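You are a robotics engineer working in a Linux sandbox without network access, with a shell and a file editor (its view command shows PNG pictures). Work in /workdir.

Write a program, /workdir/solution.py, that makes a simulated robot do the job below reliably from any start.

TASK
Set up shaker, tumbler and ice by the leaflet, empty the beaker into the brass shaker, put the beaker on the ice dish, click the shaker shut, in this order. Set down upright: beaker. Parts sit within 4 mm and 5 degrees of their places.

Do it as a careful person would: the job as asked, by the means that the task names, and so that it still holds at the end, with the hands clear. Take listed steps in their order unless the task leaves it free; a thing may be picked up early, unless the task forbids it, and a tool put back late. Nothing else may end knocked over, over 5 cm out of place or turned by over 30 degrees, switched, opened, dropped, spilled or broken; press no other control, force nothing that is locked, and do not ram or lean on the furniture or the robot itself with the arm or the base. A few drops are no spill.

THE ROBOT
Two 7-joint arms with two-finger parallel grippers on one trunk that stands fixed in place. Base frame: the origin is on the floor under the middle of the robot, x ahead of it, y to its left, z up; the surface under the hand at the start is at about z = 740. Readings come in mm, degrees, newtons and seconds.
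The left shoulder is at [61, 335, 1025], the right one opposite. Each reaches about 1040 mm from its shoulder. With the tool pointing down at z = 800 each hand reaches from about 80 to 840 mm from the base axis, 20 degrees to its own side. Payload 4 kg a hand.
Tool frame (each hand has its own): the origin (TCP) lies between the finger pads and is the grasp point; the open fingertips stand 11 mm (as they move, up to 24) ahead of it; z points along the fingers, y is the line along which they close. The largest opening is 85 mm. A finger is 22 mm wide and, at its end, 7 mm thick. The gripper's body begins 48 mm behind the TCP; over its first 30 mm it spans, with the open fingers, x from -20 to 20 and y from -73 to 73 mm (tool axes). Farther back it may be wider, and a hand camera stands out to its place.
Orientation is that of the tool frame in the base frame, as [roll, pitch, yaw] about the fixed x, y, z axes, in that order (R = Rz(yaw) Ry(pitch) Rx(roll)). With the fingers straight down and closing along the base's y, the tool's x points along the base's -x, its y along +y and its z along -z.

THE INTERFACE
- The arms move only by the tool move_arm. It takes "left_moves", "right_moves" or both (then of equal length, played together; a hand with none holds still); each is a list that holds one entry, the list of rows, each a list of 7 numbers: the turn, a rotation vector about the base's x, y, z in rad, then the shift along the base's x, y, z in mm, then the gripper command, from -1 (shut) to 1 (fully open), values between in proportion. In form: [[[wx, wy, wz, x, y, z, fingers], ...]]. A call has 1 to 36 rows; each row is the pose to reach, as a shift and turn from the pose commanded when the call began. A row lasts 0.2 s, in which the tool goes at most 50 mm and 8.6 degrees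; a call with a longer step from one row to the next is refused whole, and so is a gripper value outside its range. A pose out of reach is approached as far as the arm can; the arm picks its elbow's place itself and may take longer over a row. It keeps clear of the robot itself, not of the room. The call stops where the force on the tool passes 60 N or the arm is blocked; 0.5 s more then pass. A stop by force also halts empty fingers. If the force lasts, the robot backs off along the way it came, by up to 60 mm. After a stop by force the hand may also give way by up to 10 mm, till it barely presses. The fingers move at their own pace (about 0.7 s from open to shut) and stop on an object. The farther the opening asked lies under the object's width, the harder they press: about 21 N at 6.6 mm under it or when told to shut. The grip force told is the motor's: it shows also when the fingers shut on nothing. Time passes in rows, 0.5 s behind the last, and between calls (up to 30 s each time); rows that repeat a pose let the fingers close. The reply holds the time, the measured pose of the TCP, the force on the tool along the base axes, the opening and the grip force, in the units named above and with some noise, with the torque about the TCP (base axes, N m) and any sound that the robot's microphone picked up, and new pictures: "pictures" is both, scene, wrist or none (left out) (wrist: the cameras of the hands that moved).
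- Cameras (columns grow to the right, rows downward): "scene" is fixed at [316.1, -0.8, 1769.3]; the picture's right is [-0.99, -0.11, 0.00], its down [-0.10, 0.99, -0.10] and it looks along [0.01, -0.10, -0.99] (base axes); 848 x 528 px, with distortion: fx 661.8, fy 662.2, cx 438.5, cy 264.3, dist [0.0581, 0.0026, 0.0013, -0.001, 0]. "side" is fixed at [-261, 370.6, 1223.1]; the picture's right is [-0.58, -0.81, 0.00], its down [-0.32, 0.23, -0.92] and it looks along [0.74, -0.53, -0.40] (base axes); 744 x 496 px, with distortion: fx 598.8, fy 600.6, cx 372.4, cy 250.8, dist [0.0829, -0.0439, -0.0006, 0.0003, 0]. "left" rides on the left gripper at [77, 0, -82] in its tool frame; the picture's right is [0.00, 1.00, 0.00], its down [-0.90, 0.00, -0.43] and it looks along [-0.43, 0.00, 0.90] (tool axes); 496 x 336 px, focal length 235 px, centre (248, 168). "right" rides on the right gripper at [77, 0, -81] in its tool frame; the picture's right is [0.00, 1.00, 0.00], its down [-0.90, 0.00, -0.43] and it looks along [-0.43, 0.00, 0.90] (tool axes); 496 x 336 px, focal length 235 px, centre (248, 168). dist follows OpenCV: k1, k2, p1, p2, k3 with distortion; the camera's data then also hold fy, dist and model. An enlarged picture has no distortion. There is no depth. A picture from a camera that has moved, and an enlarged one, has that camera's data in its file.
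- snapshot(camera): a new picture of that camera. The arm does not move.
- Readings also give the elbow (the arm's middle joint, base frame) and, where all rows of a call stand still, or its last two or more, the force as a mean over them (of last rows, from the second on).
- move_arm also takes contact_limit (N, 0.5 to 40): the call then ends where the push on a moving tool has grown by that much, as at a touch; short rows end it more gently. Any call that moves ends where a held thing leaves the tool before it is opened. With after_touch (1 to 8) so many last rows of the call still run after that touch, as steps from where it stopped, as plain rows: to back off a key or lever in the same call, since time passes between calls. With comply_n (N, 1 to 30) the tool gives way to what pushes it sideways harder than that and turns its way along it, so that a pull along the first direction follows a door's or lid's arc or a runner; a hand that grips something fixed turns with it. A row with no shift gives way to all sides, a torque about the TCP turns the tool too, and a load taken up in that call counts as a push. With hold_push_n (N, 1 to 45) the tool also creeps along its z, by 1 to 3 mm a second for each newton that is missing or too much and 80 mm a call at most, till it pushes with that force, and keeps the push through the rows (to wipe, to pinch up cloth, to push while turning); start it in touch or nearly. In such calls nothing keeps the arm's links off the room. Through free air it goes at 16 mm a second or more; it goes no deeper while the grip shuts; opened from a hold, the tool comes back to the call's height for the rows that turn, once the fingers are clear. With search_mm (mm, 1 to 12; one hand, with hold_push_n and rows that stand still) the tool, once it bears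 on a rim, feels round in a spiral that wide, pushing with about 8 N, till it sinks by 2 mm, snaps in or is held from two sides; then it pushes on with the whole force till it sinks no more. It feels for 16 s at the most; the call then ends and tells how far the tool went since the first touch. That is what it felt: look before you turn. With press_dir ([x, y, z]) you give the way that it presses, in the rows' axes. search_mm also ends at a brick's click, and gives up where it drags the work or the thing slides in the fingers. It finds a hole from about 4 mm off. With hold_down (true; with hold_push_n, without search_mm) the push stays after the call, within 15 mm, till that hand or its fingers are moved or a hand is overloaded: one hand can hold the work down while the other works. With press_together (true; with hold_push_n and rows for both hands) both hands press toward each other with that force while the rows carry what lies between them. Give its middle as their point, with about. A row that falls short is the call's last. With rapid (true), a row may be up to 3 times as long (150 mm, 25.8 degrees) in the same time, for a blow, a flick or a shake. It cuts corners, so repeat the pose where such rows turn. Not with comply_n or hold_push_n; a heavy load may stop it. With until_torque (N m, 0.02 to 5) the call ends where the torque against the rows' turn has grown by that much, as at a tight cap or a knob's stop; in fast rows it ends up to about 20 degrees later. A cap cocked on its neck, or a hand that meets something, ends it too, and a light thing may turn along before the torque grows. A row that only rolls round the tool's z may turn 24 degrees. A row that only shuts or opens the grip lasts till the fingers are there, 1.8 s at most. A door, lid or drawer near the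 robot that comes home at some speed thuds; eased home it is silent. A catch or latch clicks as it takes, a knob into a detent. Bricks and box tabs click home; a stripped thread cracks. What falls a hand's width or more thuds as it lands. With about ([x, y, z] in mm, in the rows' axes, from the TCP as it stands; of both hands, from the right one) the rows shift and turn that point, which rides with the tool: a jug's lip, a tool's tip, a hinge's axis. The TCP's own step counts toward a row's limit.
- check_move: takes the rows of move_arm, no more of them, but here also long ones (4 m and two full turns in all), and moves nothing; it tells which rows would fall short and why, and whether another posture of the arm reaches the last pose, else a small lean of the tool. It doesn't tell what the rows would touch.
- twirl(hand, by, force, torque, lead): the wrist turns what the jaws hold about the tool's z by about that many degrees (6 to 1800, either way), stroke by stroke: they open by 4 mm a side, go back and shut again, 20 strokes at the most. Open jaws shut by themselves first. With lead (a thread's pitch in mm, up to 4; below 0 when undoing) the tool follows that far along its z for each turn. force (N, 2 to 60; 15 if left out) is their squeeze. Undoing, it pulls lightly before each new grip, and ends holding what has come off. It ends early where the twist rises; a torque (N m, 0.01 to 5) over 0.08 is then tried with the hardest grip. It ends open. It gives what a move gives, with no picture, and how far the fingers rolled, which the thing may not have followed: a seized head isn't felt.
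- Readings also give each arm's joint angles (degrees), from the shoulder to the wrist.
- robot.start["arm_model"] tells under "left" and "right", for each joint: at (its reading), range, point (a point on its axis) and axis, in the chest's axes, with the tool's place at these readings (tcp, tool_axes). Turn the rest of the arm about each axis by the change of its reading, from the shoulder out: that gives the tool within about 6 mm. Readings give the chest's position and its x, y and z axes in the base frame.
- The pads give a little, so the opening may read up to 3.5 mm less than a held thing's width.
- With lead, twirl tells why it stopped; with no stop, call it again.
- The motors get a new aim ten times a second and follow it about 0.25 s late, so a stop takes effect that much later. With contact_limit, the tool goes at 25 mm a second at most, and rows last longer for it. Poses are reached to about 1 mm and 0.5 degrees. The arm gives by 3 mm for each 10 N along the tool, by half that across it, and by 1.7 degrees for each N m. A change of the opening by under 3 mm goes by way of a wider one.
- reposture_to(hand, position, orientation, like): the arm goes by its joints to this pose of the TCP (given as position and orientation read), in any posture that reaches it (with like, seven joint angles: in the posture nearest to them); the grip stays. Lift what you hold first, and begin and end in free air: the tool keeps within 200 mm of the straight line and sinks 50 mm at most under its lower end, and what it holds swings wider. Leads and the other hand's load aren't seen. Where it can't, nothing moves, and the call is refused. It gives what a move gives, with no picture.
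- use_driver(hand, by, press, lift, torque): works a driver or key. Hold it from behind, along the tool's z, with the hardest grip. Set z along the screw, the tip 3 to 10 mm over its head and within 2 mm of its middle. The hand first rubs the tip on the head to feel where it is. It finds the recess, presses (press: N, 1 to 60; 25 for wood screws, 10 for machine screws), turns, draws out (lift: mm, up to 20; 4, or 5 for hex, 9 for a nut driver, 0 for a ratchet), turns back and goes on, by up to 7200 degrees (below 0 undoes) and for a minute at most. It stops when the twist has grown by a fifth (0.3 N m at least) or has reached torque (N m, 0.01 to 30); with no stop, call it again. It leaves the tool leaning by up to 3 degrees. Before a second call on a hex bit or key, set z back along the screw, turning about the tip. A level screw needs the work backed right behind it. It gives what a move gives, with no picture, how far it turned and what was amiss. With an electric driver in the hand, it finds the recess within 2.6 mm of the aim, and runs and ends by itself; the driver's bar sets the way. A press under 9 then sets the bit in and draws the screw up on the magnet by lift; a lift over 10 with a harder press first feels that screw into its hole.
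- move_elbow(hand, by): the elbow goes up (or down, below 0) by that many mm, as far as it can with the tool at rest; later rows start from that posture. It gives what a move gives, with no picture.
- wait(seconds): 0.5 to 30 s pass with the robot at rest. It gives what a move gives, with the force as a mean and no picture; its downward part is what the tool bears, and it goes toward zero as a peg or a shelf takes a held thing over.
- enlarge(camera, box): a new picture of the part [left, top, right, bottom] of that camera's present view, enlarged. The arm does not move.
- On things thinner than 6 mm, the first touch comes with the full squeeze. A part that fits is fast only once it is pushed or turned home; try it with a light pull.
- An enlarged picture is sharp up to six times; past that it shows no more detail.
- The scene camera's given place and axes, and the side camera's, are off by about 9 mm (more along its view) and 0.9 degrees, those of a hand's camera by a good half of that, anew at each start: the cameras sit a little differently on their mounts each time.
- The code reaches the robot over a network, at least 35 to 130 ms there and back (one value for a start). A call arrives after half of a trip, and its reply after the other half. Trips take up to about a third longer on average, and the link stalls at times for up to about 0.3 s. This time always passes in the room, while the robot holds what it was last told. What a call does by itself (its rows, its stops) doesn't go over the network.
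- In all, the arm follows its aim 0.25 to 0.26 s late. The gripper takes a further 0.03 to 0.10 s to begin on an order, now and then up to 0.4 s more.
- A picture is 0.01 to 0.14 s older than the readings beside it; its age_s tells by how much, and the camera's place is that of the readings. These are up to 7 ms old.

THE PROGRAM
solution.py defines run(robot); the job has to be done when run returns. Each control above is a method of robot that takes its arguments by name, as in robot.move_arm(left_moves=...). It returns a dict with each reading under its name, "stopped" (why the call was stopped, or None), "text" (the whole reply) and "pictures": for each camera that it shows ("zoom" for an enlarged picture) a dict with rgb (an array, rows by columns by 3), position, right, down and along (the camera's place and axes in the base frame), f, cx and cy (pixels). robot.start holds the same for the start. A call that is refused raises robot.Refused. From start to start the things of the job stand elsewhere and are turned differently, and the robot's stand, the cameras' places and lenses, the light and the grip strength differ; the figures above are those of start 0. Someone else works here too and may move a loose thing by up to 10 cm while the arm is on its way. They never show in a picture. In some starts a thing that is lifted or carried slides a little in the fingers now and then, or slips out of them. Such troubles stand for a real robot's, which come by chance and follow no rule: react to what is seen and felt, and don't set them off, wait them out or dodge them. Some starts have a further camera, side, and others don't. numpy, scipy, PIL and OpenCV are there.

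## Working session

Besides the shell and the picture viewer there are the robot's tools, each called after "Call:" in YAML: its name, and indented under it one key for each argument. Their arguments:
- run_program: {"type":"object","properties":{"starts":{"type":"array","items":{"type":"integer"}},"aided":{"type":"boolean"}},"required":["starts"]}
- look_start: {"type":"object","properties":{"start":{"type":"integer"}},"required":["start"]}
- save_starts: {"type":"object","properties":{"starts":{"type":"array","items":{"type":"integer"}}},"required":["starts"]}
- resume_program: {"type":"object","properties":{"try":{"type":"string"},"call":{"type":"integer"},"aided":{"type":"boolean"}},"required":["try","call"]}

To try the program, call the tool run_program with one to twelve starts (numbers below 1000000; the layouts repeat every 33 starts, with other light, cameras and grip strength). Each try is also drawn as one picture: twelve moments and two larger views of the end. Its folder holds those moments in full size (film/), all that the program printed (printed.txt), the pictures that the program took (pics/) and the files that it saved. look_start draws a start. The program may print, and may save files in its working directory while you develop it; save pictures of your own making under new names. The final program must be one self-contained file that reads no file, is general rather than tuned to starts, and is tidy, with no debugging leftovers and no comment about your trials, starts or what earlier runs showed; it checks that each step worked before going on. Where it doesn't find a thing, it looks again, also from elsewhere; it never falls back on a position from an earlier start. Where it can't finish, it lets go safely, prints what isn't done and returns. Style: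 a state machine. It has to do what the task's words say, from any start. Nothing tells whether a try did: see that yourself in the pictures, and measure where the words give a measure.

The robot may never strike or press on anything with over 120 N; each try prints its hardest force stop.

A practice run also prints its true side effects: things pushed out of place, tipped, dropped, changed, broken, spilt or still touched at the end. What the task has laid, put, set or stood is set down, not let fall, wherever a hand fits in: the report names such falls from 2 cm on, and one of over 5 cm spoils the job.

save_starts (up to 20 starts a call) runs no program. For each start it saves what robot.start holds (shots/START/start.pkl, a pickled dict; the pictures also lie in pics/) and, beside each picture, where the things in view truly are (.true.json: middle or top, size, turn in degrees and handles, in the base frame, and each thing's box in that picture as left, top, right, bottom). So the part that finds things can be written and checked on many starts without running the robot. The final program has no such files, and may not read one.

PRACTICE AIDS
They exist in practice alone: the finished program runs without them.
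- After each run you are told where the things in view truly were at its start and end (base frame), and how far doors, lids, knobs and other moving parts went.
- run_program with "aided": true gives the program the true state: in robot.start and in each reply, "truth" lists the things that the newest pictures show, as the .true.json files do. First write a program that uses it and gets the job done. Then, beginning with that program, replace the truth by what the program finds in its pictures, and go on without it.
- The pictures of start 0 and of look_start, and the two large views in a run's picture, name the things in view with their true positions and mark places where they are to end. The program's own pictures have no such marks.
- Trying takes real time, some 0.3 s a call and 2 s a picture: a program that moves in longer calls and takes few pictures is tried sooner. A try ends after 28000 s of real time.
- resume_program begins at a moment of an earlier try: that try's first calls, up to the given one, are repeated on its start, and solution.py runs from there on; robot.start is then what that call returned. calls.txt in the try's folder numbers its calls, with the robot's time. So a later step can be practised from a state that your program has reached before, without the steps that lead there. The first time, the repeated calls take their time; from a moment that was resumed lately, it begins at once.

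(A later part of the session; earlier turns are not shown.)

```bash
cd /workdir && cat src/70_job.py
```

```text
# ---------------------------------------------------------------- the job

class Step:
    """Putting a thing of some kind on or in a base; steps of one stage may be done in any order.

    The seat is where its foot belongs in the base's frame, and rim how far above that the foot may catch.
    The fingertips go at most depth below a vessel's rim. A part that clicks home is pushed with up to push.
    A stacked cube glances off the lower one unless it is held quite level.
    """

    def __init__(self, stage, words, kind, base, seat, rim, depth=None, push=0.0, stacked=False):
        self.stage, self.words, self.kind, self.base, self.seat = stage, words, kind, base, Pose(seat)
        self.rim, self.depth, self.push, self.stacked = rim, depth, push, stacked


STEPS = (
    Step(1, "the shaker in the large well", "shaker", "stand", [Stand.WELLS["shaker"][0], 0, Stand.FLOOR], 12),
    Step(1, "the tumbler in the small well", "tumbler", "stand", [Stand.WELLS["tumbler"][0], 0, Stand.FLOOR], 12),
    Step(2, "the first cube in the shaker", "cube", "shaker", [0, 0, 3.5], 63, depth=35),
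    Step(3, "the second cube in the shaker", "cube", "shaker", [0, 0, 40.5], 63, depth=35, stacked=True),
    Step(4, "the third cube in the tumbler", "cube", "tumbler", [0, 0, 8], 25, depth=0),
    Step(5, "the ice dish lying level", "dish", "board", [0, 0, 0], 5),
    Step(6, "the beaker emptied into the shaker and stood on the dish", "beaker", "dish", [0, 0, Dish.FLOOR], 5),
    Step(7, "the strainer in the shaker", "strainer", "shaker", [0, 0, 110.5], 8),
    Step(8, "the lid clicked on", "lid", "shaker", [0, 0, 109], 9, push=19),
    Step(9, "the cap clicked on", "cap", "lid", [0, 0, 40], 18, push=13),
)
CUBES = ("cube 1", "cube 2", "cube 3")
NAMES = ("leaflet", "dish", "shaker", "beaker", "lid", "strainer", "tumbler", "cap") + CUBES
TRIES = 8
ICE_PLAY = 9.0
FINGER_REACH = 70.0

# By how much a held thing stands farther out towards the camera than its outline makes it seem.
SEEN_SHORT = {"cube": 0.7, "strainer": 0.4, "lid": 0.7}

# Where to try after landing on a rim, as distance and direction from the hand's heading.
NUDGES = [size * level(a) for size, a in [(0, 0), *product((1.6, 3.2), (0, 180)), *product((1.6, 3), (60, 240, 120, 300)),
                                          (4.8, 0), (4.8, 180)]]

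# Viewpoints are (heading, lean, distance). Those over the table come after a place,
# given from the stand and out to the hand's own side.
OVER_THE_TABLE = (((20, 310), 80, 15, 390), ((-50, 220), 0, 0, 390), ((100, 260), 0, 25, 400))
OVER_IT_AGAIN = (((-90, 340), 30, 10, 340), ((130, 340), 60, 25, 340), ((130, 110), -20, 25, 340), ((-90, 110), -40, 20, 340))
ROUND_THE_STAND = ((-80, 42, 300), (0, 32, 300), (80, 15, 300))
ROUND_A_PLACE = ((70, 0, 280), (0, 35, 280), (-70, 30, 280))
FROM_ABOVE = ((0, 11.3, 240),)
FROM_TWO_SIDES = ((40, 32, 230), (-40, 32, 230))


def level_gap(a, b):
    return float(np.linalg.norm((a - b)[:2]))


class Job:
    """The state machine: each state is a method that returns the next state."""

    def __init__(self, robot):
        self.link, self.scene = Link(robot), Scene()
        self.left, self.right = (Hand(self.link, side, self.scene) for side in HANDS)
        self.hand = self.right
        self.steps, self.placed = list(STEPS), []
        self.views, self.region, self.last_seen = [], None, None
        self.tries = self.looks = self.misses = self.slides = self.clicks_before = 0
        self.name = self.grip = self.target = self.yaw = self.origin = None
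        self.setting_aside = self.seated = False

    def run(self):
        state = self.survey
        while state:
            try:
                state = state()
            except (Trouble, self.link.robot.Refused) as trouble:
                last_resort = {self.give_up: self.finish, self.finish: None}
                state = last_resort.get(state, self.retry(trouble, self.recover))

    def retry(self, why, state):
        """That state, as long as there are tries left for the step."""
        print(f"Trouble: {why}")
        self.tries += 1
        return state if self.tries < TRIES else self.give_up

    @property
    def step(self):
        return self.steps[0]

    @property
    def clicked(self):
        return self.step.push > 0 and self.link.clicks > self.clicks_before

    def use(self, hand):
        """Makes it the working hand, with the other one out of its way."""
        (self.right if hand is self.left else self.left).park()
        self.hand = hand
        return hand

    def nearer_hand(self, point):
        return self.use(self.left if point[1] > self.scene["stand"].pose.p[1] else self.right)

    # finding the things

    def set_stand(self, pose):
        """The board lies under the stand; till all things are found, room is left for them round it."""
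        self.scene.things.update(stand=Thing("stand", pose), board=Thing("board", pose.at_height(TABLE)))
        self.scene.things["unseen"] = Thing("unseen", pose.at_height(TABLE))

    def over_the_table(self, hand, viewpoints):
        views, middle = [], self.scene["stand"].pose.p
        for (ahead, out), heading, lean, distance in viewpoints:
            hand.look_from(middle + [ahead, out * hand.arm.sign, 10], heading * hand.arm.sign, lean, distance)
            views.append(hand.view(hand.wide_picture(), 7))
        return views

    def survey(self):
        """Looks over the table with each hand, and sets each hand's camera right by the stand."""
        known, self.views = self.views + [self.left.first_view, self.right.first_view], []
        self.set_stand(max((guess_stand([view]) for view in known), key=lambda guess: guess[0])[1])
        self.scene.things["leaflet"] = Thing("leaflet", Pose(self.scene["board"].pose.p + [200, 0, 0]))
        for hand in (self.right, self.left):
            self.use(hand)
            views = self.over_the_table(hand, OVER_THE_TABLE)
            views += hand.look_round(self.scene["stand"].centre, ROUND_THE_STAND)
            self.views += views
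            self.set_stand(hand.calibrate(views, self.scene["stand"].pose))
        del self.scene.things["leaflet"]
        self.region = (self.scene["stand"].pose.p + [50, 0, 0], np.array([290, 480]))
        return self.take_stock

    def take_stock(self):
        """Finds in the newest views whatever is missing."""
        things, search = self.scene.things, Search(self.views, *self.region)
        things.pop("unseen", None)
        missing = [name for name in NAMES if name not in things]
        for kind in dict.fromkeys(map(kind_of, missing)):
            names = [name for name in missing if kind_of(name) == kind]
            if kind == "cube" and "dish" in things and self.looks == 0:
                search = Search(self.views, things["dish"].centre, 200)
            lost = self.name in names and self.last_seen is not None
            hints = [self.last_seen, Pose(self.last_seen.p), self.origin or self.last_seen] if lost else []
            found = search.find(kind, self.scene.others(), hints)
            if lost and kind != "cube" and level_gap(self.last_seen.p, self.target.pose.p) < 60:
                found = sorted(found + [self.seen_at_target(self.views)], key=lambda thing: -thing.score)
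            sure = (0.15 if kind == "leaflet" else 0.36) * (1 - 0.08 * self.looks)
            things.update((name, thing) for name, thing in zip(names, found) if thing.score > sure)
        if any(name not in things for name in NAMES):
            return self.look_again
        self.looks, self.last_seen = 0, None
        return self.choose if self.target else self.examine_ice

    def seen_at_target(self, views):
        """The thing in hand as it may lie on its target, out of true."""
        kind = kind_of(self.name)
        pose, hiding = self.target.pose.shifted(5 * UP), opaque(self.scene.others(self.name, *self.placed))
        for reach in (14, 4):
            pose, score = fit_pose(SHAPES[kind], pose, views, reach, hiding)
        seen = Thing(kind, pose)
        seen.score = score * looks_right(seen, views)
        return seen

    def look_again(self):
        """Takes new views: first round the place where a lost thing was, then over the whole table."""
        self.looks += 1
        if self.looks > 4:
            print("Not found:", ", ".join(name for name in NAMES if name not in self.scene.things))
            return self.give_up
        self.set_stand(self.scene["stand"].pose)
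        if self.last_seen is not None and self.looks == 1:
            place = np.append(self.last_seen.p[:2], np.clip(self.last_seen.p[2], TABLE + 25, TABLE + 80))
            self.views, self.region = self.nearer_hand(place).look_round(place, ROUND_A_PLACE), (place, 190)
            self.forget_what_has_moved(place)
            return self.take_stock
        viewpoints = OVER_THE_TABLE if self.looks == 3 else OVER_IT_AGAIN
        for hand in (self.hand, self.right if self.hand is self.left else self.left):
            self.views = self.views[-9:] + self.over_the_table(self.use(hand), viewpoints)
        self.region = (self.scene["stand"].pose.p + [50, 0, 0], np.array([290, 540]))
        return self.take_stock

    def forget_what_has_moved(self, place):
        """What has moved one thing may have moved its neighbours."""
        for name in self.loose("leaflet"):
            thing = self.scene[name]
            if level_gap(thing.centre, place) < 130:
                seen = fit_resting(thing.kind, thing.pose, self.views, 4, self.scene.others(name, "unseen"))
                if seen.score < 0.55 * min(thing.score, 0.6):
                    del self.scene.things[name]

    def examine_ice(self):
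        """The clear cubes get a closer look."""
        centres = np.array([self.scene[name].centre for name in CUBES])
        middle = centres.mean(0)
        radius = np.linalg.norm(centres - middle, axis=1).max() + 30
        views = self.nearer_hand(middle).look_round(middle, ROUND_A_PLACE, radius) + self.views
        for name in CUBES:
            self.scene.things[name] = fit_resting("cube", self.scene[name].pose, views, 7, self.scene.others(name))
        return self.choose

    def loose(self, *but):
        """The names of the things that are on the table and not yet at their places."""
        return [name for name in NAMES if name in self.scene.things and name not in (*self.placed, *but)]

    def lose(self, pose):
        """Goes to look for the thing in hand, round the pose where it last was."""
        self.scene.things.pop(self.name, None)
        self.last_seen, self.seated = pose, False
        return self.look_again

    # one step: choose, approach, grasp, (pour,) carry, let down, (press,) release, check, (push home)

    def target_for(self, step):
        base = self.scene[step.base]
        if step.depth is None:
            return Target(base.pose @ step.seat, step.rim)
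        inside = [name for name in self.placed if name in CUBES]
        return Target(base.pose @ step.seat, step.rim, base.pose.p[2] + base.shape.height - step.depth, [step.base] + inside)

    def choose_grip(self, names, *targets):
        """Chooses one of the things, the hand, the grip and the target; after a failure, chance has a say in it."""
        per_degree = 0.6 if self.step.stacked else -0.4
        ways = [(cost + 0.5 * (hand is not self.hand) + per_degree * self.scene[name].pose.tilt, name, hand, *way)
                for name in names for hand in (self.left, self.right) for cost, *way in hand.ways_to_take(name, targets)]
        chance = np.random.default_rng(self.tries).uniform(0, 1.5 * max(0, self.tries - 1), len(ways))
        for k in np.argsort([way[0] for way in ways] + chance)[:30]:
            _, name, hand, grip, target = ways[k]
            if not self.to_be_poured(name) or hand.could_pour(grip):
                self.name, self.grip, self.target = name, grip, target
                self.use(hand).hold = hold_for(self.scene[name])
                return True
        return False

    def to_be_poured(self, name):
        return name == "beaker" and self.scene.beaker_full and not self.setting_aside

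    def choose(self):
        """Chooses the next step, and how to take its thing."""
        if not self.steps:
            return self.finish
        self.name, self.setting_aside, self.seated = None, False, False
        if self.step.kind == "dish":
            return self.choose_for_dish
        for step in [step for step in self.steps if step.stage == self.step.stage]:
            self.steps.insert(0, self.steps.pop(self.steps.index(step)))
            self.target = self.target_for(step)
            names = [name for name in self.loose() if kind_of(name) == step.kind]
            if has_fallen(self.scene[names[0]]):
                return self.retry(f"the {step.kind} has fallen over", self.set_upright)
            if self.choose_grip(names, self.target):
                return self.approach
        return self.retry(f"there is no room to handle the {self.step.kind}", self.make_room)

    def choose_for_dish(self):
        """The dish stays where it is if it lies firmly; if not, it gets a new look and is shifted a little."""
        self.name, dish = "dish", self.scene["dish"].pose
        firm = dish.tilt < 3 and stays_level(SHAPES["dish"], dish, self.scene.others("dish"), 12)
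        place = None if firm or self.tries > 4 else self.scene.free_place("dish", dish)
        self.target, self.seated = Target(place or dish), place is None
        if place is None:
            return self.check
        if self.tries and self.choose_grip(["dish"], self.target):
            return self.approach
        return self.retry("the dish does not lie firmly", self.make_room if self.tries else self.lose(dish))

    def set_upright(self):
        """Stands a fallen thing up at a free place; one that is upside down is first turned part of the way."""
        thing, self.setting_aside = self.scene[self.step.kind], True
        place, tilt = self.scene.free_place(thing.kind, thing.pose), max(thing.pose.tilt - 90, 0)
        if place:
            turned = [Thing(thing.kind, Pose(place.p, tilted(tilt, a))) for a in range(0, 360, 45)]
            places = [grounded(one, self.scene.others()).shifted(3 * UP) for one in turned] if tilt > 45 else [place]
            if self.choose_grip([thing.kind], *map(Target, places)):
                return self.approach
        return self.make_room

    def make_room(self):
        """Sets aside the loose thing that is nearest to the step's thing or to its target; failing that, the thing itself."""
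        own = next(name for name in self.loose() if kind_of(name) == self.step.kind)
        crowded = np.vstack([pose(SHAPES[self.step.kind].skin()) for pose in (self.scene[own].pose, self.target.pose)])
        gaps = {name: self.scene[name].distance(crowded).min() for name in self.loose("leaflet", "dish", own)}
        self.setting_aside = True
        for name in sorted((name for name in gaps if gaps[name] < 50), key=gaps.get) + [own]:
< truncated 15 characters >e = self.scene[name].pose
            place = self.scene.free_place(name, pose)
            if place and (place.gap(pose)[0] > 10 or pose.tilt > 6) and self.choose_grip([name], Target(place)):
                return self.approach
        self.name = own
        return self.lose(self.scene[own].pose)

    def approach(self):
        """Goes over the thing, then nearer, and makes sure each time that it is still there."""
        hand, thing = self.hand, self.scene[self.name]
        hand.arm.opening = hand.hold.opening
        hover = backed_off(thing.pose @ self.grip)
        overhead = raised(hover, thing.centre[2] + thing.size + 35)
        stages = (overhead, hover) if overhead.p[2] > hover.p[2] + 10 and effort(hand.arm, [overhead])[0] < 15 else (hover,)
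        for go, pose in zip((hand.travel, hand.move), stages):
            go(pose)
            seen = hand.recognise(thing, self.scene.others(self.name))
            if seen.score < 0.28:
                return self.retry(f"the {self.name} is not where it was", self.lose(thing.pose))
        self.scene.things[self.name] = seen
        return self.choose if seen.pose.gap(thing.pose)[0] > 5 else self.grasp

    def grasp(self):
        """Closes the hand on the thing and lifts it; for the dish's low rim, the depth is found by touch."""
        hand, arm, thing = self.hand, self.hand.arm, self.scene[self.name]
        pick = arm.allowing_for_sag(thing.pose @ self.grip)
        hand.move(backed_off(pick, STAND_OFF - 12), speed=60)
        if hand.move(pick, contact_limit=3) and arm.pose.gap(pick)[0] > 3:
            raise Trouble(f"the hand met something on the way to the {self.name}")
        if thing.kind == "dish":
            hand.move(backed_off(arm.aim, -10), speed=8, contact_limit=2)
            hand.move(backed_off(arm.pose, 2.5))
        arm.set_fingers(0)
        if abs(arm.width - hand.hold.width) > 5:
            raise Trouble(f"the fingers do not hold the {self.name} as they should")
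        self.origin, self.misses = self.scene.things.pop(self.name).pose, 0
        hand.held = Thing(thing.kind, between_pads(arm.pose.inverse() @ thing.pose, self.grip.inverse()))
        if hand.move(arm.aim.shifted(25 * UP), contact_limit=14):
            self.target, self.setting_aside, self.seated = Target(self.origin), True, True
            hand.move(pick, contact_limit=3)
            raise Trouble(f"the {self.name} is stuck")
        return self.pour if self.to_be_poured(self.name) else self.carry

    def pour(self):
        hand, arm, shaker = self.hand, self.hand.arm, self.scene["shaker"]
        self.measure_held()
        for choice in hand.ways_to_pour(hand.held, arm.aim, arm.joints)[:15]:
            way = pouring_way(shaker, hand.held, *choice)
            if arm.reaches(crossing(raised(arm.aim, way[0].p[2]), way[0], 4) + way):
                break
        else:
            raise Trouble("there is no way to pour from this grip")
        hand.travel(way[0])
        self.measure_held()
        way = pouring_way(shaker, hand.held, *choice)
        if not arm.reaches(way):
            raise Trouble("the arm cannot pour from here")
        try:
            hand.move(*way[:len(TIPS_BEFORE)], speed=80, spin=15, gently=True)
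            stopped = arm.play(pouring_way(shaker, hand.held, *choice, TIPS_POURING)) or arm.play(way[-1:] * 10)
            if stopped:
                raise Trouble(stopped)
        finally:
            reached = int(np.argmin([arm.pose.gap(pose)[1] for pose in way]))
            hand.move(*way[reached::-1], speed=120, spin=25, gently=True)
        if holds_drink(hand.look_at_held(), hand.held):
            raise Trouble("there is still drink in the beaker")
        self.scene.beaker_full = False
        return self.carry

    def setting_pose(self):
        return self.target.tool(self.hand.held.pose @ about_z(self.yaw), self.hand.hold.width)

    def measure_held(self):
        """Looks how the thing sits in the fingers; one that is not seen there is good only for setting aside."""
        view = self.hand.look_at_held()
        if not self.hand.held.score and not self.setting_aside:
            raise Trouble(f"the {self.name} does not sit in the fingers as it should")
        return view

    def carry(self):
        """Brings the thing over its target, and measures both from there."""
        hand, step, things = self.hand, self.step, self.scene.things
        self.measure_held()
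        self.yaw = hand.yaw_to_set_down(self.target)
        hand.travel(self.setting_pose().shifted(self.target.lift * UP))
        self.measure_held()
        if not self.setting_aside and step.base != "board":
            mouth = self.target.pose.at_height(things[step.base].pose.p[2] + 0.8 * things[step.base].shape.height)
            base = hand.look_past_held(things[step.base], mouth.p)
            if step.base != "dish":
                things[step.base] = base
            elif base.score < 0.15 and self.tries < 2:
                del things["dish"]
                raise Trouble("the dish is not where it was")
            self.target = self.target_for(step)
        return self.let_down

    def let_down(self):
        """Lowers the thing till it touches; where it lands on a rim, it tries again a little to one side."""
        hand, arm, target = self.hand, self.hand.arm, self.target
        place = self.setting_pose()
        nudge = NUDGES[self.misses] - [SEEN_SHORT.get(hand.held.kind, 0), 0, 0]
        place = place.shifted(turn(UP, heading_of(place)) @ nudge)
        last = ((6, 25), (0, 10)) if target.entered else ((-8, 6), (-40, 12))
        for height, speed in ((target.rim + 13, 25), (target.rim + 4, 15), *last):
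            if hand.move(arm.allowing_for_sag(place).shifted(height * UP), speed=speed, spin=10, contact_limit=2.5):
                break
        above = arm.pose.p[2] - place.p[2]
        if above < (15 if target.entered else 5.5) or self.misses and (self.setting_aside or self.step.base == "dish"):
            self.seated = True
            return self.press if self.step.push and not self.setting_aside else self.release
        self.misses += 1
        if target.entered or self.misses == len(NUDGES):
            raise Trouble(f"the {self.name} catches on something above its place")
        hand.move(arm.aim.shifted(12 * UP), speed=40, rest=1)
        self.measure_held()
        return self.let_down

    def press(self):
        """Pushes the held part down till it clicks."""
        hand, arm = self.hand, self.hand.arm
        if not self.clicked:
            hand.move(arm.aim.shifted(-18 * UP), speed=5, contact_limit=self.step.push)
            hand.move(arm.pose)
        return self.release

    def release(self):
        hand, arm, target = self.hand, self.hand.arm, self.target
        kind, hand.held = hand.held.kind, None
        self.scene.things[self.name] = Thing(kind, target.pose)
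        arm.set_fingers(hand.hold.width + 5 if target.entered else hand.hold.opening)
        hand.move(backed_off(arm.aim), speed=70, rest=1)
        return self.lose(target.pose) if self.setting_aside else self.check

    def check(self):
        """Looks whether the thing is at its place."""
        hand, target = self.hand, self.target
        thing = self.scene.things[self.name] = Thing(self.step.kind, target.pose)
        hand.arm.opening = FULL_OPENING
        if target.entered:
            return self.check_ice
        with_dish = "dish" in (self.step.kind, self.step.base)
        views = hand.look_round(thing.centre, FROM_TWO_SIDES, 125 if with_dish else thing.size + 10)
        hiding = opaque(self.scene.others(self.name, *self.placed))
        flat, score = fit_pose(thing.shape, target.pose, views, 5, hiding, LEVEL)
        free = fit_pose(thing.shape, flat, views, 3, hiding)[0]
        there = score > 0.25 and flat.gap(target.pose)[0] < 4 and angle_between(free.axis, target.pose.axis) < 5
        if there:
            thing.pose, thing.score = flat, score
        if there and with_dish and self.tries < TRIES - 2:
            there = self.measure_dish(views) and level_gap(thing.pose.p, self.scene["dish"].pose.p) < 3.2
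        if not there and not self.clicked:
            return self.retry(f"the {self.name} is not at its place", self.lose(target.pose))
        return self.push_home if self.step.push and not self.clicked else self.next_step

    def measure_dish(self, views):
        """Gives whether the views show the dish about where it was; if not, it has to be found anew."""
        dish = self.scene["dish"]
        guesses, hiding = [dish.pose @ Pose([x, 0, 0]) for x in range(-100, 101, 10)], opaque(self.scene.others())
        dish.pose, score = best_fit(fit_pose(dish.shape, guess, views, 5, hiding, LEVEL) for guess in guesses)
        if score < 0.22:
            del self.scene.things["dish"]
        return "dish" in self.scene.things

    def check_ice(self):
        """Looks down into the vessel and measures the cube against its rim."""
        cube, vessel = self.scene[self.name], self.scene[self.step.base]
        mouth = vessel.pose(vessel.shape.height * UP)
        views = self.hand.look_round(cube.centre, FROM_ABOVE, cube.size + 10)
        guesses = [cube.pose @ Pose([x, y, 0], turn(UP, yaw))
                   for x, y, yaw in product(range(-10, 11, 5), range(-10, 11, 5), range(-36, 37, 18))]
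        pose, score = best_fit(fit_pose(CubeFromAbove(37, 37, 37), guess, views, 4, freedom=LEVEL) for guess in guesses)
        if score < 0.33:
            return self.retry(f"the {self.name} is not at its place", self.lose(cube.pose))
        wide = self.hand.close_view(mouth, vessel.shape.radius + 8)
        rim, rim_score = fit_pose(CLOSE_SHAPES[vessel.kind], vessel.pose, [wide], 4, freedom=LEVEL_UNTURNED)
        cube.pose = pose.shifted((vessel.pose.p - rim.p) * (rim_score > 0.33))
        return self.centre_ice if mouth[2] - cube.centre[2] < FINGER_REACH else self.next_step

    def centre_ice(self):
        """Slides the vessel's cubes to its axis by the upper one; a skewed pair is first squared up at the wall."""
        hand, arm, middle = self.hand, self.hand.arm, self.target.pose.p
        upper = self.scene[self.name]
        lower = next(self.scene[name] for name in self.placed if name in CUBES) if self.step.stacked else upper
        low, high = ((cube.pose.p - middle) * [1, 1, 0] for cube in (lower, upper))
        if max(np.linalg.norm(low), np.linalg.norm(high)) < 2.6 or self.slides == 2:
            return self.next_step
        self.slides += 1
        skewed = np.linalg.norm(high - low) > 3.5
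        side = max((level(lower.pose.yaw + a) for a in range(0, 360, 90)), key=lambda side: side @ (low - high))
        ends = [ICE_PLAY * side, np.zeros(3)] if skewed else [(high - low) / 2]
        arm.opening = 0
        top = Pose(middle + high / 3 + (upper.shape.height + fingertip(0)) * UP, tool_axes(heading_of(arm.aim)))
        hand.travel(top.shifted(70 * UP))
        hand.move(arm.allowing_for_sag(top).shifted(6 * UP), contact_limit=3)
        hand.move(arm.aim.shifted(-10 * UP), speed=5, contact_limit=2)
        start = arm.pose.p - high
        for end in ends:
            arm.move(arm.aim.shifted((start + end - arm.pose.p) * [1, 1, 0]), speed=5, hold_push_n=2.5)
        lower.pose = lower.pose.shifted(-low if skewed else ends[0] - high)
        hand.move(arm.aim.shifted(8 * UP), speed=15)
        hand.move(arm.aim.shifted(70 * UP), speed=70)
        return self.check

    def push_home(self):
        """Presses on the part's top with the fingertips."""
        hand, arm, thing = self.hand, self.hand.arm, self.scene[self.name]
        arm.opening = 32 if thing.kind == "lid" else 12
        top = Pose(thing.pose.p + (thing.shape.height + fingertip(arm.opening)) * UP, tool_axes(arm.outward(thing.centre)))
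        hand.travel(top.shifted(30 * UP))
        hand.move(arm.allowing_for_sag(top).shifted(-16 * UP), speed=6, contact_limit=32)
        arm.move(top.shifted(50 * UP), speed=70)
        return self.check if self.clicked else self.retry(f"the {self.name} does not click", self.lose(thing.pose))

    def next_step(self):
        print("Done:", self.steps.pop(0).words)
        self.placed.append(self.name)
        self.name, self.origin, self.clicks_before = None, None, self.link.clicks
        self.tries = self.slides = 0
        return self.choose

    # when something went wrong, and the end

    def recover(self):
        """Gets the hand clear, and goes on from wherever the thing is now."""
        hand, arm = self.hand, self.hand.arm
        if self.region is None:
            return self.survey
        if hand.holds:
            if self.seated:
                return self.release
            arm.move(raised(arm.aim, min(arm.aim.p[2] + 40, TABLE + 240)), speed=60)
            return self.set_aside
        if hand.held:
            self.scene.things[self.name], hand.held = Thing(hand.held.kind, arm.pose @ hand.held.pose), None
        if arm.opening < 1 and arm.width > 3:
            arm.set_fingers(arm.width + 16)
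        if arm.pose.p[2] < TABLE + 200:
            arm.move(backed_off(arm.aim), speed=70)
        arm.opening = FULL_OPENING
        if self.name not in self.scene.things:
            return self.look_again
        thing = self.scene[self.name]
        in_vessel = self.target.entered and level_gap(thing.centre, self.target.pose.p) < 25
        return self.check if (self.seated or in_vessel or self.clicked) and not self.setting_aside else self.lose(thing.pose)

    def set_aside(self):
        """Heads for a free, level place, to take the thing anew from there."""
        place = self.scene.free_place(self.name, self.origin, 150, 30)
        self.target, self.setting_aside, self.misses = Target(place or self.origin), True, 0
        return self.carry

    def give_up(self):
        """Sets down what is held, at a free place or else right below, and lets go."""
        hand, arm = self.hand, self.hand.arm
        try:
            if hand.holds and not self.seated:
                for state in (self.set_aside, self.carry, self.let_down):
                    state()
        except (Trouble, self.link.robot.Refused) as trouble:
            print(f"Trouble: {trouble}")
        if hand.holds and not self.seated:
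            arm.move(arm.aim.at_height(TABLE), speed=25, contact_limit=4)
        if arm.opening < 1:
            hand.held = None
            arm.set_fingers(arm.width + 16)
            arm.move(backed_off(arm.aim), speed=70)
        return self.finish

    def finish(self):
        for hand in (self.hand, self.left, self.right):
            try:
                hand.park()
            except (Trouble, self.link.robot.Refused):
                hand.arm.move(raised(hand.arm.aim, TABLE + 300))
        print("Not done: " + "; ".join(step.words for step in self.steps) if self.steps else "The job is done.")


def run(robot):
    Job(robot).run()
```

```bash
cd /workdir && cat src/50_plan.py dev/u8.py; cat dev/lib.py
```

```text
# ---------------------------------------------------------------- planning

class Hold:
    """How a kind of thing is held: the opening on approach, the width held, and the grips.

    A grip is the hand's lean from above towards the side, the TCP's height over the thing's foot,
    how far the TCP stays short of the thing's axis, and what that grip costs.
    """

    def __init__(self, opening, width, yaws, grips):
        self.opening, self.width, self.yaws = opening, width, np.arange(0, 360, yaws)
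        self.grips = [(Pose(UP * height, tool_axes(0, lean)) @ Pose(-short * UP), cost)
                      for lean, height, short, cost in grips]


HOLDS = {
    "shaker": Hold(85, 76, 15, [(70, 62, 4, 0), (80, 60, 0, 0.7), (60, 76, 7, 1), (85, 66, 0, 1.2), (90, 72, 0, 2)]),
    "tumbler": Hold(85, 65, 15, [(0, 47, 0, 0), (20, 50, 0, 1), (-12, 48, 0, 1), (40, 48, 0, 2.5), (68, 48, 0, 4)]),
    "cube": Hold(52, 37, 90, [(0, 47, 0, 0)]),
    "dish": Hold(85, 78, 180, [(0, 18.5, 0, 0), (25, 21, 0, 1), (-15, 20, 0, 1)]),
    "beaker": Hold(85, 56, 15, [(65, 62, 0, 0), (78, 64, 0, 0.7), (52, 68, 0, 1)]),
    "strainer": Hold(36, 16, 15, [(0, 35, 0, 0), (18, 22, 15, 1.5), (-15, 22, 15, 1.5)]),
    "lid": Hold(62, 40, 15, [(0, 62, 0, 0), (18, 50, 14, 1.5), (-15, 50, 14, 1.5)]),
    "cap": Hold(66, 46.5, 15, [(0, 27, 0, 0), (0, 32, 0, 1), (18, 16, 14, 1.5), (-15, 16, 14, 1.5)]),
}
# Grips that turn a thing by a quarter turn or more: the hand comes in leaning one way, and leaves leaning the other.
RIGHTING_HOLDS = {
    "tumbler": Hold(85, 64, 15, [(55, 42, 6, 0), (-35, 42, 6, 0), (-125, 32, 8, 0), (145, 32, 8, 0)]),
    "strainer": Hold(85, 81, 15, [(-96, 8, 6, 0), (116, 8, 6, 0), (-86, 8, 6, 0), (106, 8, 6, 0)]),
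    "lid": Hold(62, 40, 15, [(-55, 56, 14, 0), (-65, 55, 14, 0), (70, 55, 14, 0), (80, 54, 14, 0)]),
    "cap": Hold(66, 46.5, 15, [(55, 17.5, 13, 0), (-35, 17, 13, 0), (-125, 6.5, 13, 0), (145, 6.5, 13, 0)]),
}
STAND_OFF = 70.0


def has_fallen(thing):
    return thing.kind in RIGHTING_HOLDS and thing.pose.tilt > 60


def hold_for(thing):
    return (RIGHTING_HOLDS if has_fallen(thing) else HOLDS)[thing.kind]


def about_z(yaw):
    return Pose(R=turn(UP, yaw))


def backed_off(tool, distance=STAND_OFF):
    return tool @ Pose(-distance * UP)


def between_pads(pose, meant):
    """A thing's pose in the tool frame once the pads have centred it and squared it up as it was meant to be."""
    return Pose(pose.p * [1, 0, 1], turn([0, 1, 0], np.degrees(rotvec(pose.R @ meant.R.T)[1])) @ meant.R)


class Body:
    """The hand at some opening, with the thing it holds, whose pose is in the tool frame."""

    FAR = 70.0

    def __init__(self, opening, held=None):
        self.centres, self.radii = hand_body(opening)
        if held:
            skin = held.pose(held.shape.skin())
            self.centres, self.radii = np.vstack([self.centres, skin]), np.append(self.radii, np.zeros(len(skin)))

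    def gaps(self, poses, things):
        """For each pose the gap to the table and to each of the things."""
        points = np.array([pose(self.centres) for pose in poses])
        gaps = [(points[..., 2] - self.radii).min(1) - TABLE]
        for thing in things:
            near = np.linalg.norm(points - thing.centre, axis=-1) - self.radii < thing.size + self.FAR
            distance = np.full(near.shape, np.inf)
            distance[near] = thing.distance(points[near])
            gaps.append((distance - self.radii).min(1))
        return np.minimum(np.transpose(gaps), self.FAR)

    def crowding(self, poses, things):
        """For each pose a cost that grows as the hand gets nearer to things, and is endless where it touches."""
        gaps = self.gaps(poses, things)
        return np.where(gaps.min(1) < 1, np.inf, (40 / (np.maximum(gaps, 0) + 2) ** 1.5).sum(1))


def strain(arm, poses, postures, margins):
    """A cost for postures near a joint's end, wound up, drawn in, or reaching over to the other side."""
    wrists = np.array([backed_off(pose, WRIST).p for pose in poses])
    wound = (((postures - Kinematics.EASY) / [250, 150, 120, 150, 120, 150, 130]) ** 2).sum(1)
    drawn_in = np.clip((8 - postures[:, 1]) / 10, 0, 1)
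    across = np.maximum(0, -arm.sign * wrists[:, 1]) / 120
    at_trunk = (wrists[:, 0] < 200) & (np.abs(wrists[:, 1]) < 260)
    return np.where((margins < 4) | at_trunk, np.inf, (np.maximum(0, 28 - margins) / 10) ** 2 + wound + drawn_in + across)


def effort(arm, poses):
    return strain(arm, poses, *arm.kinematics.easy_postures(poses))


def heading_of(tool):
    return azimuth_of(tool.R[:, 1]) + 90


def crossing(start, end, count, long_way=False):
    """Poses on the line from start to end, turning about the vertical the short or the long way round."""
    spin = wrap(heading_of(end) - heading_of(start))
    spin -= np.copysign(360, spin) * long_way
    unspun = Pose(end.p, turn(UP, -spin) @ end.R)
    between = [(part, start.towards(unspun, part)) for part in np.linspace(0, 1, count)]
    return [Pose(pose.p, turn(UP, spin * part) @ pose.R) for part, pose in between]


def raised(pose, height):
    return pose.at_height(max(height, pose.p[2]))


def route(body, start, end, things, long_way, room):
    """The lowest way from start to end that goes up, over and down and leaves that much room to the things."""
    count = int(max(start.gap(end)[0] / 20, 30 if long_way else start.gap(end)[1] / 10)) + 2
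    for height in np.arange(end.p[2], max(end.p[2] + 1, 1160), 20):
        ends = raised(start, height), raised(end, height)
        if body.gaps(crossing(*ends, count, long_way), things).min() > room:
            return crossing(*ends, 9, long_way) + [end]
    return None


# The beaker's tips: up to just before the drink flows, and then one for each row. The flow starts briskly,
# as a trickle would run down the outer wall, and goes on slowly, as a gush would shift the ice.
TIPS_BEFORE = (0, 12, 24)
TIPS_POURING = (26, 30, 36, 42, 48, 53.5, 57.5, 60, *np.linspace(62, 92, 23), 95, 99, 104, 110, 115)
TIPS = TIPS_BEFORE + (36, 48, 60, 69, 75, 81, 87, 94, 102, 110, 115)
LIP_INSET = 25.0


def pouring_way(shaker, held, yaw, direction, gap, tips=TIPS):
    """Tool poses that tip the held beaker in a direction, its lip over the shaker and its wall a gap off the rim."""
    ahead, beaker = level(direction), held.shape
    mouth = shaker.pose(UP * shaker.shape.height)
    way = []
    for tip in tips:
        t = np.radians(max(tip, 1))
        over = np.clip((gap + LIP_INSET * np.cos(t)) / np.sin(t), gap, beaker.height + 25)
        lip = mouth + (LIP_INSET - shaker.shape.radius) * ahead + over * UP
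        upright = Pose(lip - beaker.radius * ahead - beaker.height * UP, turn(UP, yaw))
        way.append(upright.turned(tilted(tip, direction), lip) @ held.pose.inverse())
    return way


def kind_of(name):
    return name.split()[0]


class Scene:
    """The things on the table, by name, where they were last seen."""

    def __init__(self):
        self.things, self.beaker_full = {}, True

    def __getitem__(self, name):
        return self.things[name]

    def others(self, *names):
        return [thing for name, thing in self.things.items() if name not in names]

    def free_place(self, name, near, within=240, room=55):
        """The nearest level place that leaves that much room round the thing; the dish is only shifted a little."""
        within, room = (42, 4) if name == "dish" else (within, room)
        stand, shape = self["stand"].pose, SHAPES[kind_of(name)]
        loose, skin = self.others(name, "board"), shape.skin()
        shifts = [np.array([x, y, 0.0]) for x, y in product(range(-within, within + 1, 6), repeat=2)]
        for shift in sorted((a for a in shifts if np.linalg.norm(a) <= within), key=np.linalg.norm):
            pose = Pose(near.p + shift, turn(UP, near.yaw))
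            pose = pose.at_height(ground(pose.p, [self["board"]])[0])
            in_reach = (np.abs(stand.local(pose.p)[:2]) < (420, 160)).all()
            nearby = (other for other in loose if np.linalg.norm(other.centre - pose.p) < other.size + 2 * shape.radius + room)
            if in_reach and all(other.distance(pose(skin)).min() > room for other in nearby):
                if stays_level(shape, pose, self.others(name), 16):
                    return pose
        return None


from lib import *
import sys
# re-look views: how do upright and fallen hypotheses score
for name in sys.argv[1:]:
    r=Run(name); G={}
    for s in r.shots:
        if s['state']=='look_again' and s['file']: G.setdefault(s['ck'][0],[]).append(s)
    for c,S in G.items():
        j=loads(S[0]['ck'][3])
        if j.last_seen is None or j.looks or len(S)>12 or kind_of(j.name) not in Search.FALLEN_TILTS: continue
        V=[r.wide(S[i:i+4]) for i in range(0,len(S),4)]; k=kind_of(j.name); t=true_of(S[0],k,np.zeros(3)) or true_of(S[-1],k,np.zeros(3))
        se=Search(V,j.last_seen.p,190); others=j.scene.others('unseen'); t0=time.time()
        up=[fit_resting(k,g,V,rc,others) for g,rc in se.guesses(k,others) if not clashes(Thing(k,g),others)]
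        fa=[fit_resting(k,g,V,7,others) for tl in se.FALLEN_TILTS[k] for g in se.fallen(k,tl,others) if not clashes(Thing(k,g),others)]
        o=[]
        for A in ([a for a in up+fa if a.pose.tilt<60],[a for a in up+fa if a.pose.tilt>=60]):
            a=max(A,key=lambda a:a.score,default=None); o.append(a and f"{a.score:.2f} t{a.pose.tilt:.0f} {(a.centre-t['centre']).round(1) if t else a.centre}")
        print(name,c,k,t and t['tilt'],'| up',o[0],'| fallen',o[1],f'{time.time()-t0:.0f}s',flush=True)
import pickle,glob,time,sys,os
for _f in sorted(glob.glob('/workdir/src/*.py')): exec(compile(open(_f).read(),_f,'exec'))
np.set_printoptions(precision=2,suppress=True,linewidth=170)
def load(path):
    d=pickle.load(open(path,'rb'))
    for p in d['pics']: p['rgb']=cv2.imdecode(p['png'],1)[:,:,::-1].copy()
    return d
def draw(view,shape,pose,im=None,col=(0,255,0),sc=1):
    if im is None: im=cv2.resize(view.rgb[:,:,::-1],None,fx=sc,fy=sc,interpolation=cv2.INTER_CUBIC)
    P,T=shape.outline(pose.local(view.camera.p))
    for u in view.project(pose(P))[0]:
        u=(u+.5)*sc-.5
        if abs(u).max()<5000: cv2.circle(im,tuple(int(a) for a in np.round(u*16)),12,col,-1,cv2.LINE_AA,4)
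    return im
def mont(ims,n,out='v/a.png'):
    H=max(i.shape[0] for i in ims);W=max(i.shape[1] for i in ims)
    ims=[cv2.copyMakeBorder(i,0,H-i.shape[0],0,W-i.shape[1],0) for i in ims]
    while len(ims)%n: ims.append(ims[0]*0)
    cv2.imwrite(out,np.vstack([np.hstack(ims[i:i+n]) for i in range(0,len(ims),n)]))

def stitch(tiles):
    p=dict(tiles[0]); p['rgb']=np.hstack([np.vstack([tiles[0]['rgb'],tiles[1]['rgb']]),np.vstack([tiles[2]['rgb'],tiles[3]['rgb']])]); return p
KIND={'brass shaker':'shaker','low tumbler':'tumbler','big ice cube':'cube','beaker':'beaker','ice dish':'dish','strainer insert':'strainer','domed shaker lid':'lid','shaker cap':'cap','slate stand':'stand','leaflet':'leaflet','shaker board':'board'}
def prepare(s):
    d=load(f'data/s{s}.pkl'); st=Pose(*d['stand0']) if 'stand0' in d else Pose([518,-70,770],turn(UP,90)); st=st.at_height(750)
    views=[];ice=[]
    for side in HANDS:
        m=Pose();V=[];raw=[]
        for i in range(6):
            p=stitch([p for p in d['pics'] if p['tag']==f'tile{i}' and p.get('side')==side]); v=View(p,m); v.hidden=finger_mask(v,Pose(*p['tool']),p['width'],7); V.append(v); raw.append(p)
        st,sc=fit_mount(SHAPES['stand'],st,V)
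        for v,p in zip(V,raw): v.hidden=finger_mask(v,Pose(*p['tool']),p['width'],2.5)
        views+=V
        for p in d['pics']:
            if p.get('side')==side and p['tag'][:-1]=='ice':
                v=View(p,m); v.hidden=finger_mask(v,Pose(*p['tool']),p['width'],2.5); ice.append(v)
    T={}
    for t in d['truth']:
        if not any(np.linalg.norm(np.array(t['centre'])-u['centre'])<5 for u in T.get(KIND[t['name']],[])): T.setdefault(KIND[t['name']],[]).append(t)
    return st,views,ice,T
def crop(v,things,r,size=240):
    u,z=v.project(things[0].centre); h=v.f*r/z
    if not v.shows(u): return None
    sc=size/(2*h); M=np.array([[sc,0,size/2-sc*u[0]],[0,sc,size/2-sc*u[1]]]); im=cv2.warpAffine(v.rgb[:,:,::-1],M,(size,size),flags=cv2.INTER_CUBIC)
    for t in things:
      P,_=t.shape.outline(t.pose.local(v.camera.p)); U=v.project(t.pose(P))[0]
      for w in U[v.shows(U)]: cv2.circle(im,tuple(int(a) for a in np.round((M@[*w,1])*16)),10,(0,255,0),-1,cv2.LINE_AA,4)
    return im

import io,zlib
def loads(data):
    class U(pickle.Unpickler):
        def persistent_load(s,i):
            return None if i=='robot' else globals()[i[2:]] if i[0]=='c' else STEPS[int(i[2:])] if i[0]=='s' else SHAPES[i[2:]] if i[0]=='h' else np.zeros(*eval(i[2:]))
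    return U(io.BytesIO(zlib.decompress(data))).load()
class Run:
    """All enlarged pictures of a run, with tool pose, truth and the state they were taken in."""
    def __init__(s,name):
        s.name=name; L=pickle.load(open(f'/workdir/runs/{name}/log.pkl','rb')); s.L=L; s.ck=L.get('ck',[])
        files=sorted(glob.glob(f'/workdir/runs/{name}/pics/*_zoom.png'),key=lambda f:int(f.split('/')[-1].split('_')[0])); s.shots=[]; last=dict(L['start'])
        for i,(n,k,r) in enumerate(L['log']):
            if isinstance(r,str): continue
            last.update(r)
            if n=='enlarge' and k['camera'] in HANDS:
                side=k['camera']; ck=[c for c in s.ck if c[0]<=i]
                s.shots.append(dict(call=i+1,side=side,file=files[len(s.shots)] if len(s.shots)<len(files) else None,pic=r['pictures']['zoom'],box=k['box'],truth=r.get('truth',[]),width=last[side+'_grip_width'],
                    tool=Pose(last[side+'_position'],Rotation.from_euler('xyz',last[side+'_orientation'],degrees=True).as_matrix()),ck=ck[-1] if ck else None,state=ck[-1][1] if ck else 'survey'))
        s.job=loads(s.ck[0][3]) if s.ck else None
        s.mount={a:getattr(s.job,a).mount for a in HANDS} if s.job else {a:Pose() for a in HANDS}
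    def picture(s,shot): return dict(shot['pic'],rgb=cv2.imread(shot['file'])[:,:,::-1].copy())
    def view(s,shot,margin=2.5):
        v=View(s.picture(shot),s.mount[shot['side']]); v.hidden=finger_mask(v,shot['tool'],shot['width'],margin); return v
    def wide(s,four,margin=7):
        P=[s.picture(a) for a in four]; p=dict(P[0],rgb=np.vstack([np.hstack([P[0]['rgb'],P[1]['rgb']]),np.hstack([P[2]['rgb'],P[3]['rgb']])]))
        v=View(p,s.mount[four[0]['side']]); v.hidden=finger_mask(v,four[0]['tool'],four[0]['width'],margin); v.shot=four[0]; return v
    def survey(s,side):
        A=[a for a in s.shots if a['side']==side][:24]; return [s.wide(A[i:i+4]) for i in range(0,24,4)]
def true_of(shot,kind,near):
    T=[t for t in shot['truth'] if KIND.get(t['name'])==kind]
    return min(T,key=lambda t:np.linalg.norm(np.array(t['centre'])-near)) if T else None
def held_view(d):
    v=View(d['pic'],Pose(*d['mount'])); tool=Pose(*d['tool']); v.hidden=finger_mask(v,tool,d['width'],2.5); v.told=tool.inverse()@v.told
    return v,Pose(*d['grip']).inverse(),tool.local(np.array(d['truth']['centre'],float))
BETWEEN_PADS=[4, 0.3, 4, 0.5, 5, 0.5]
```

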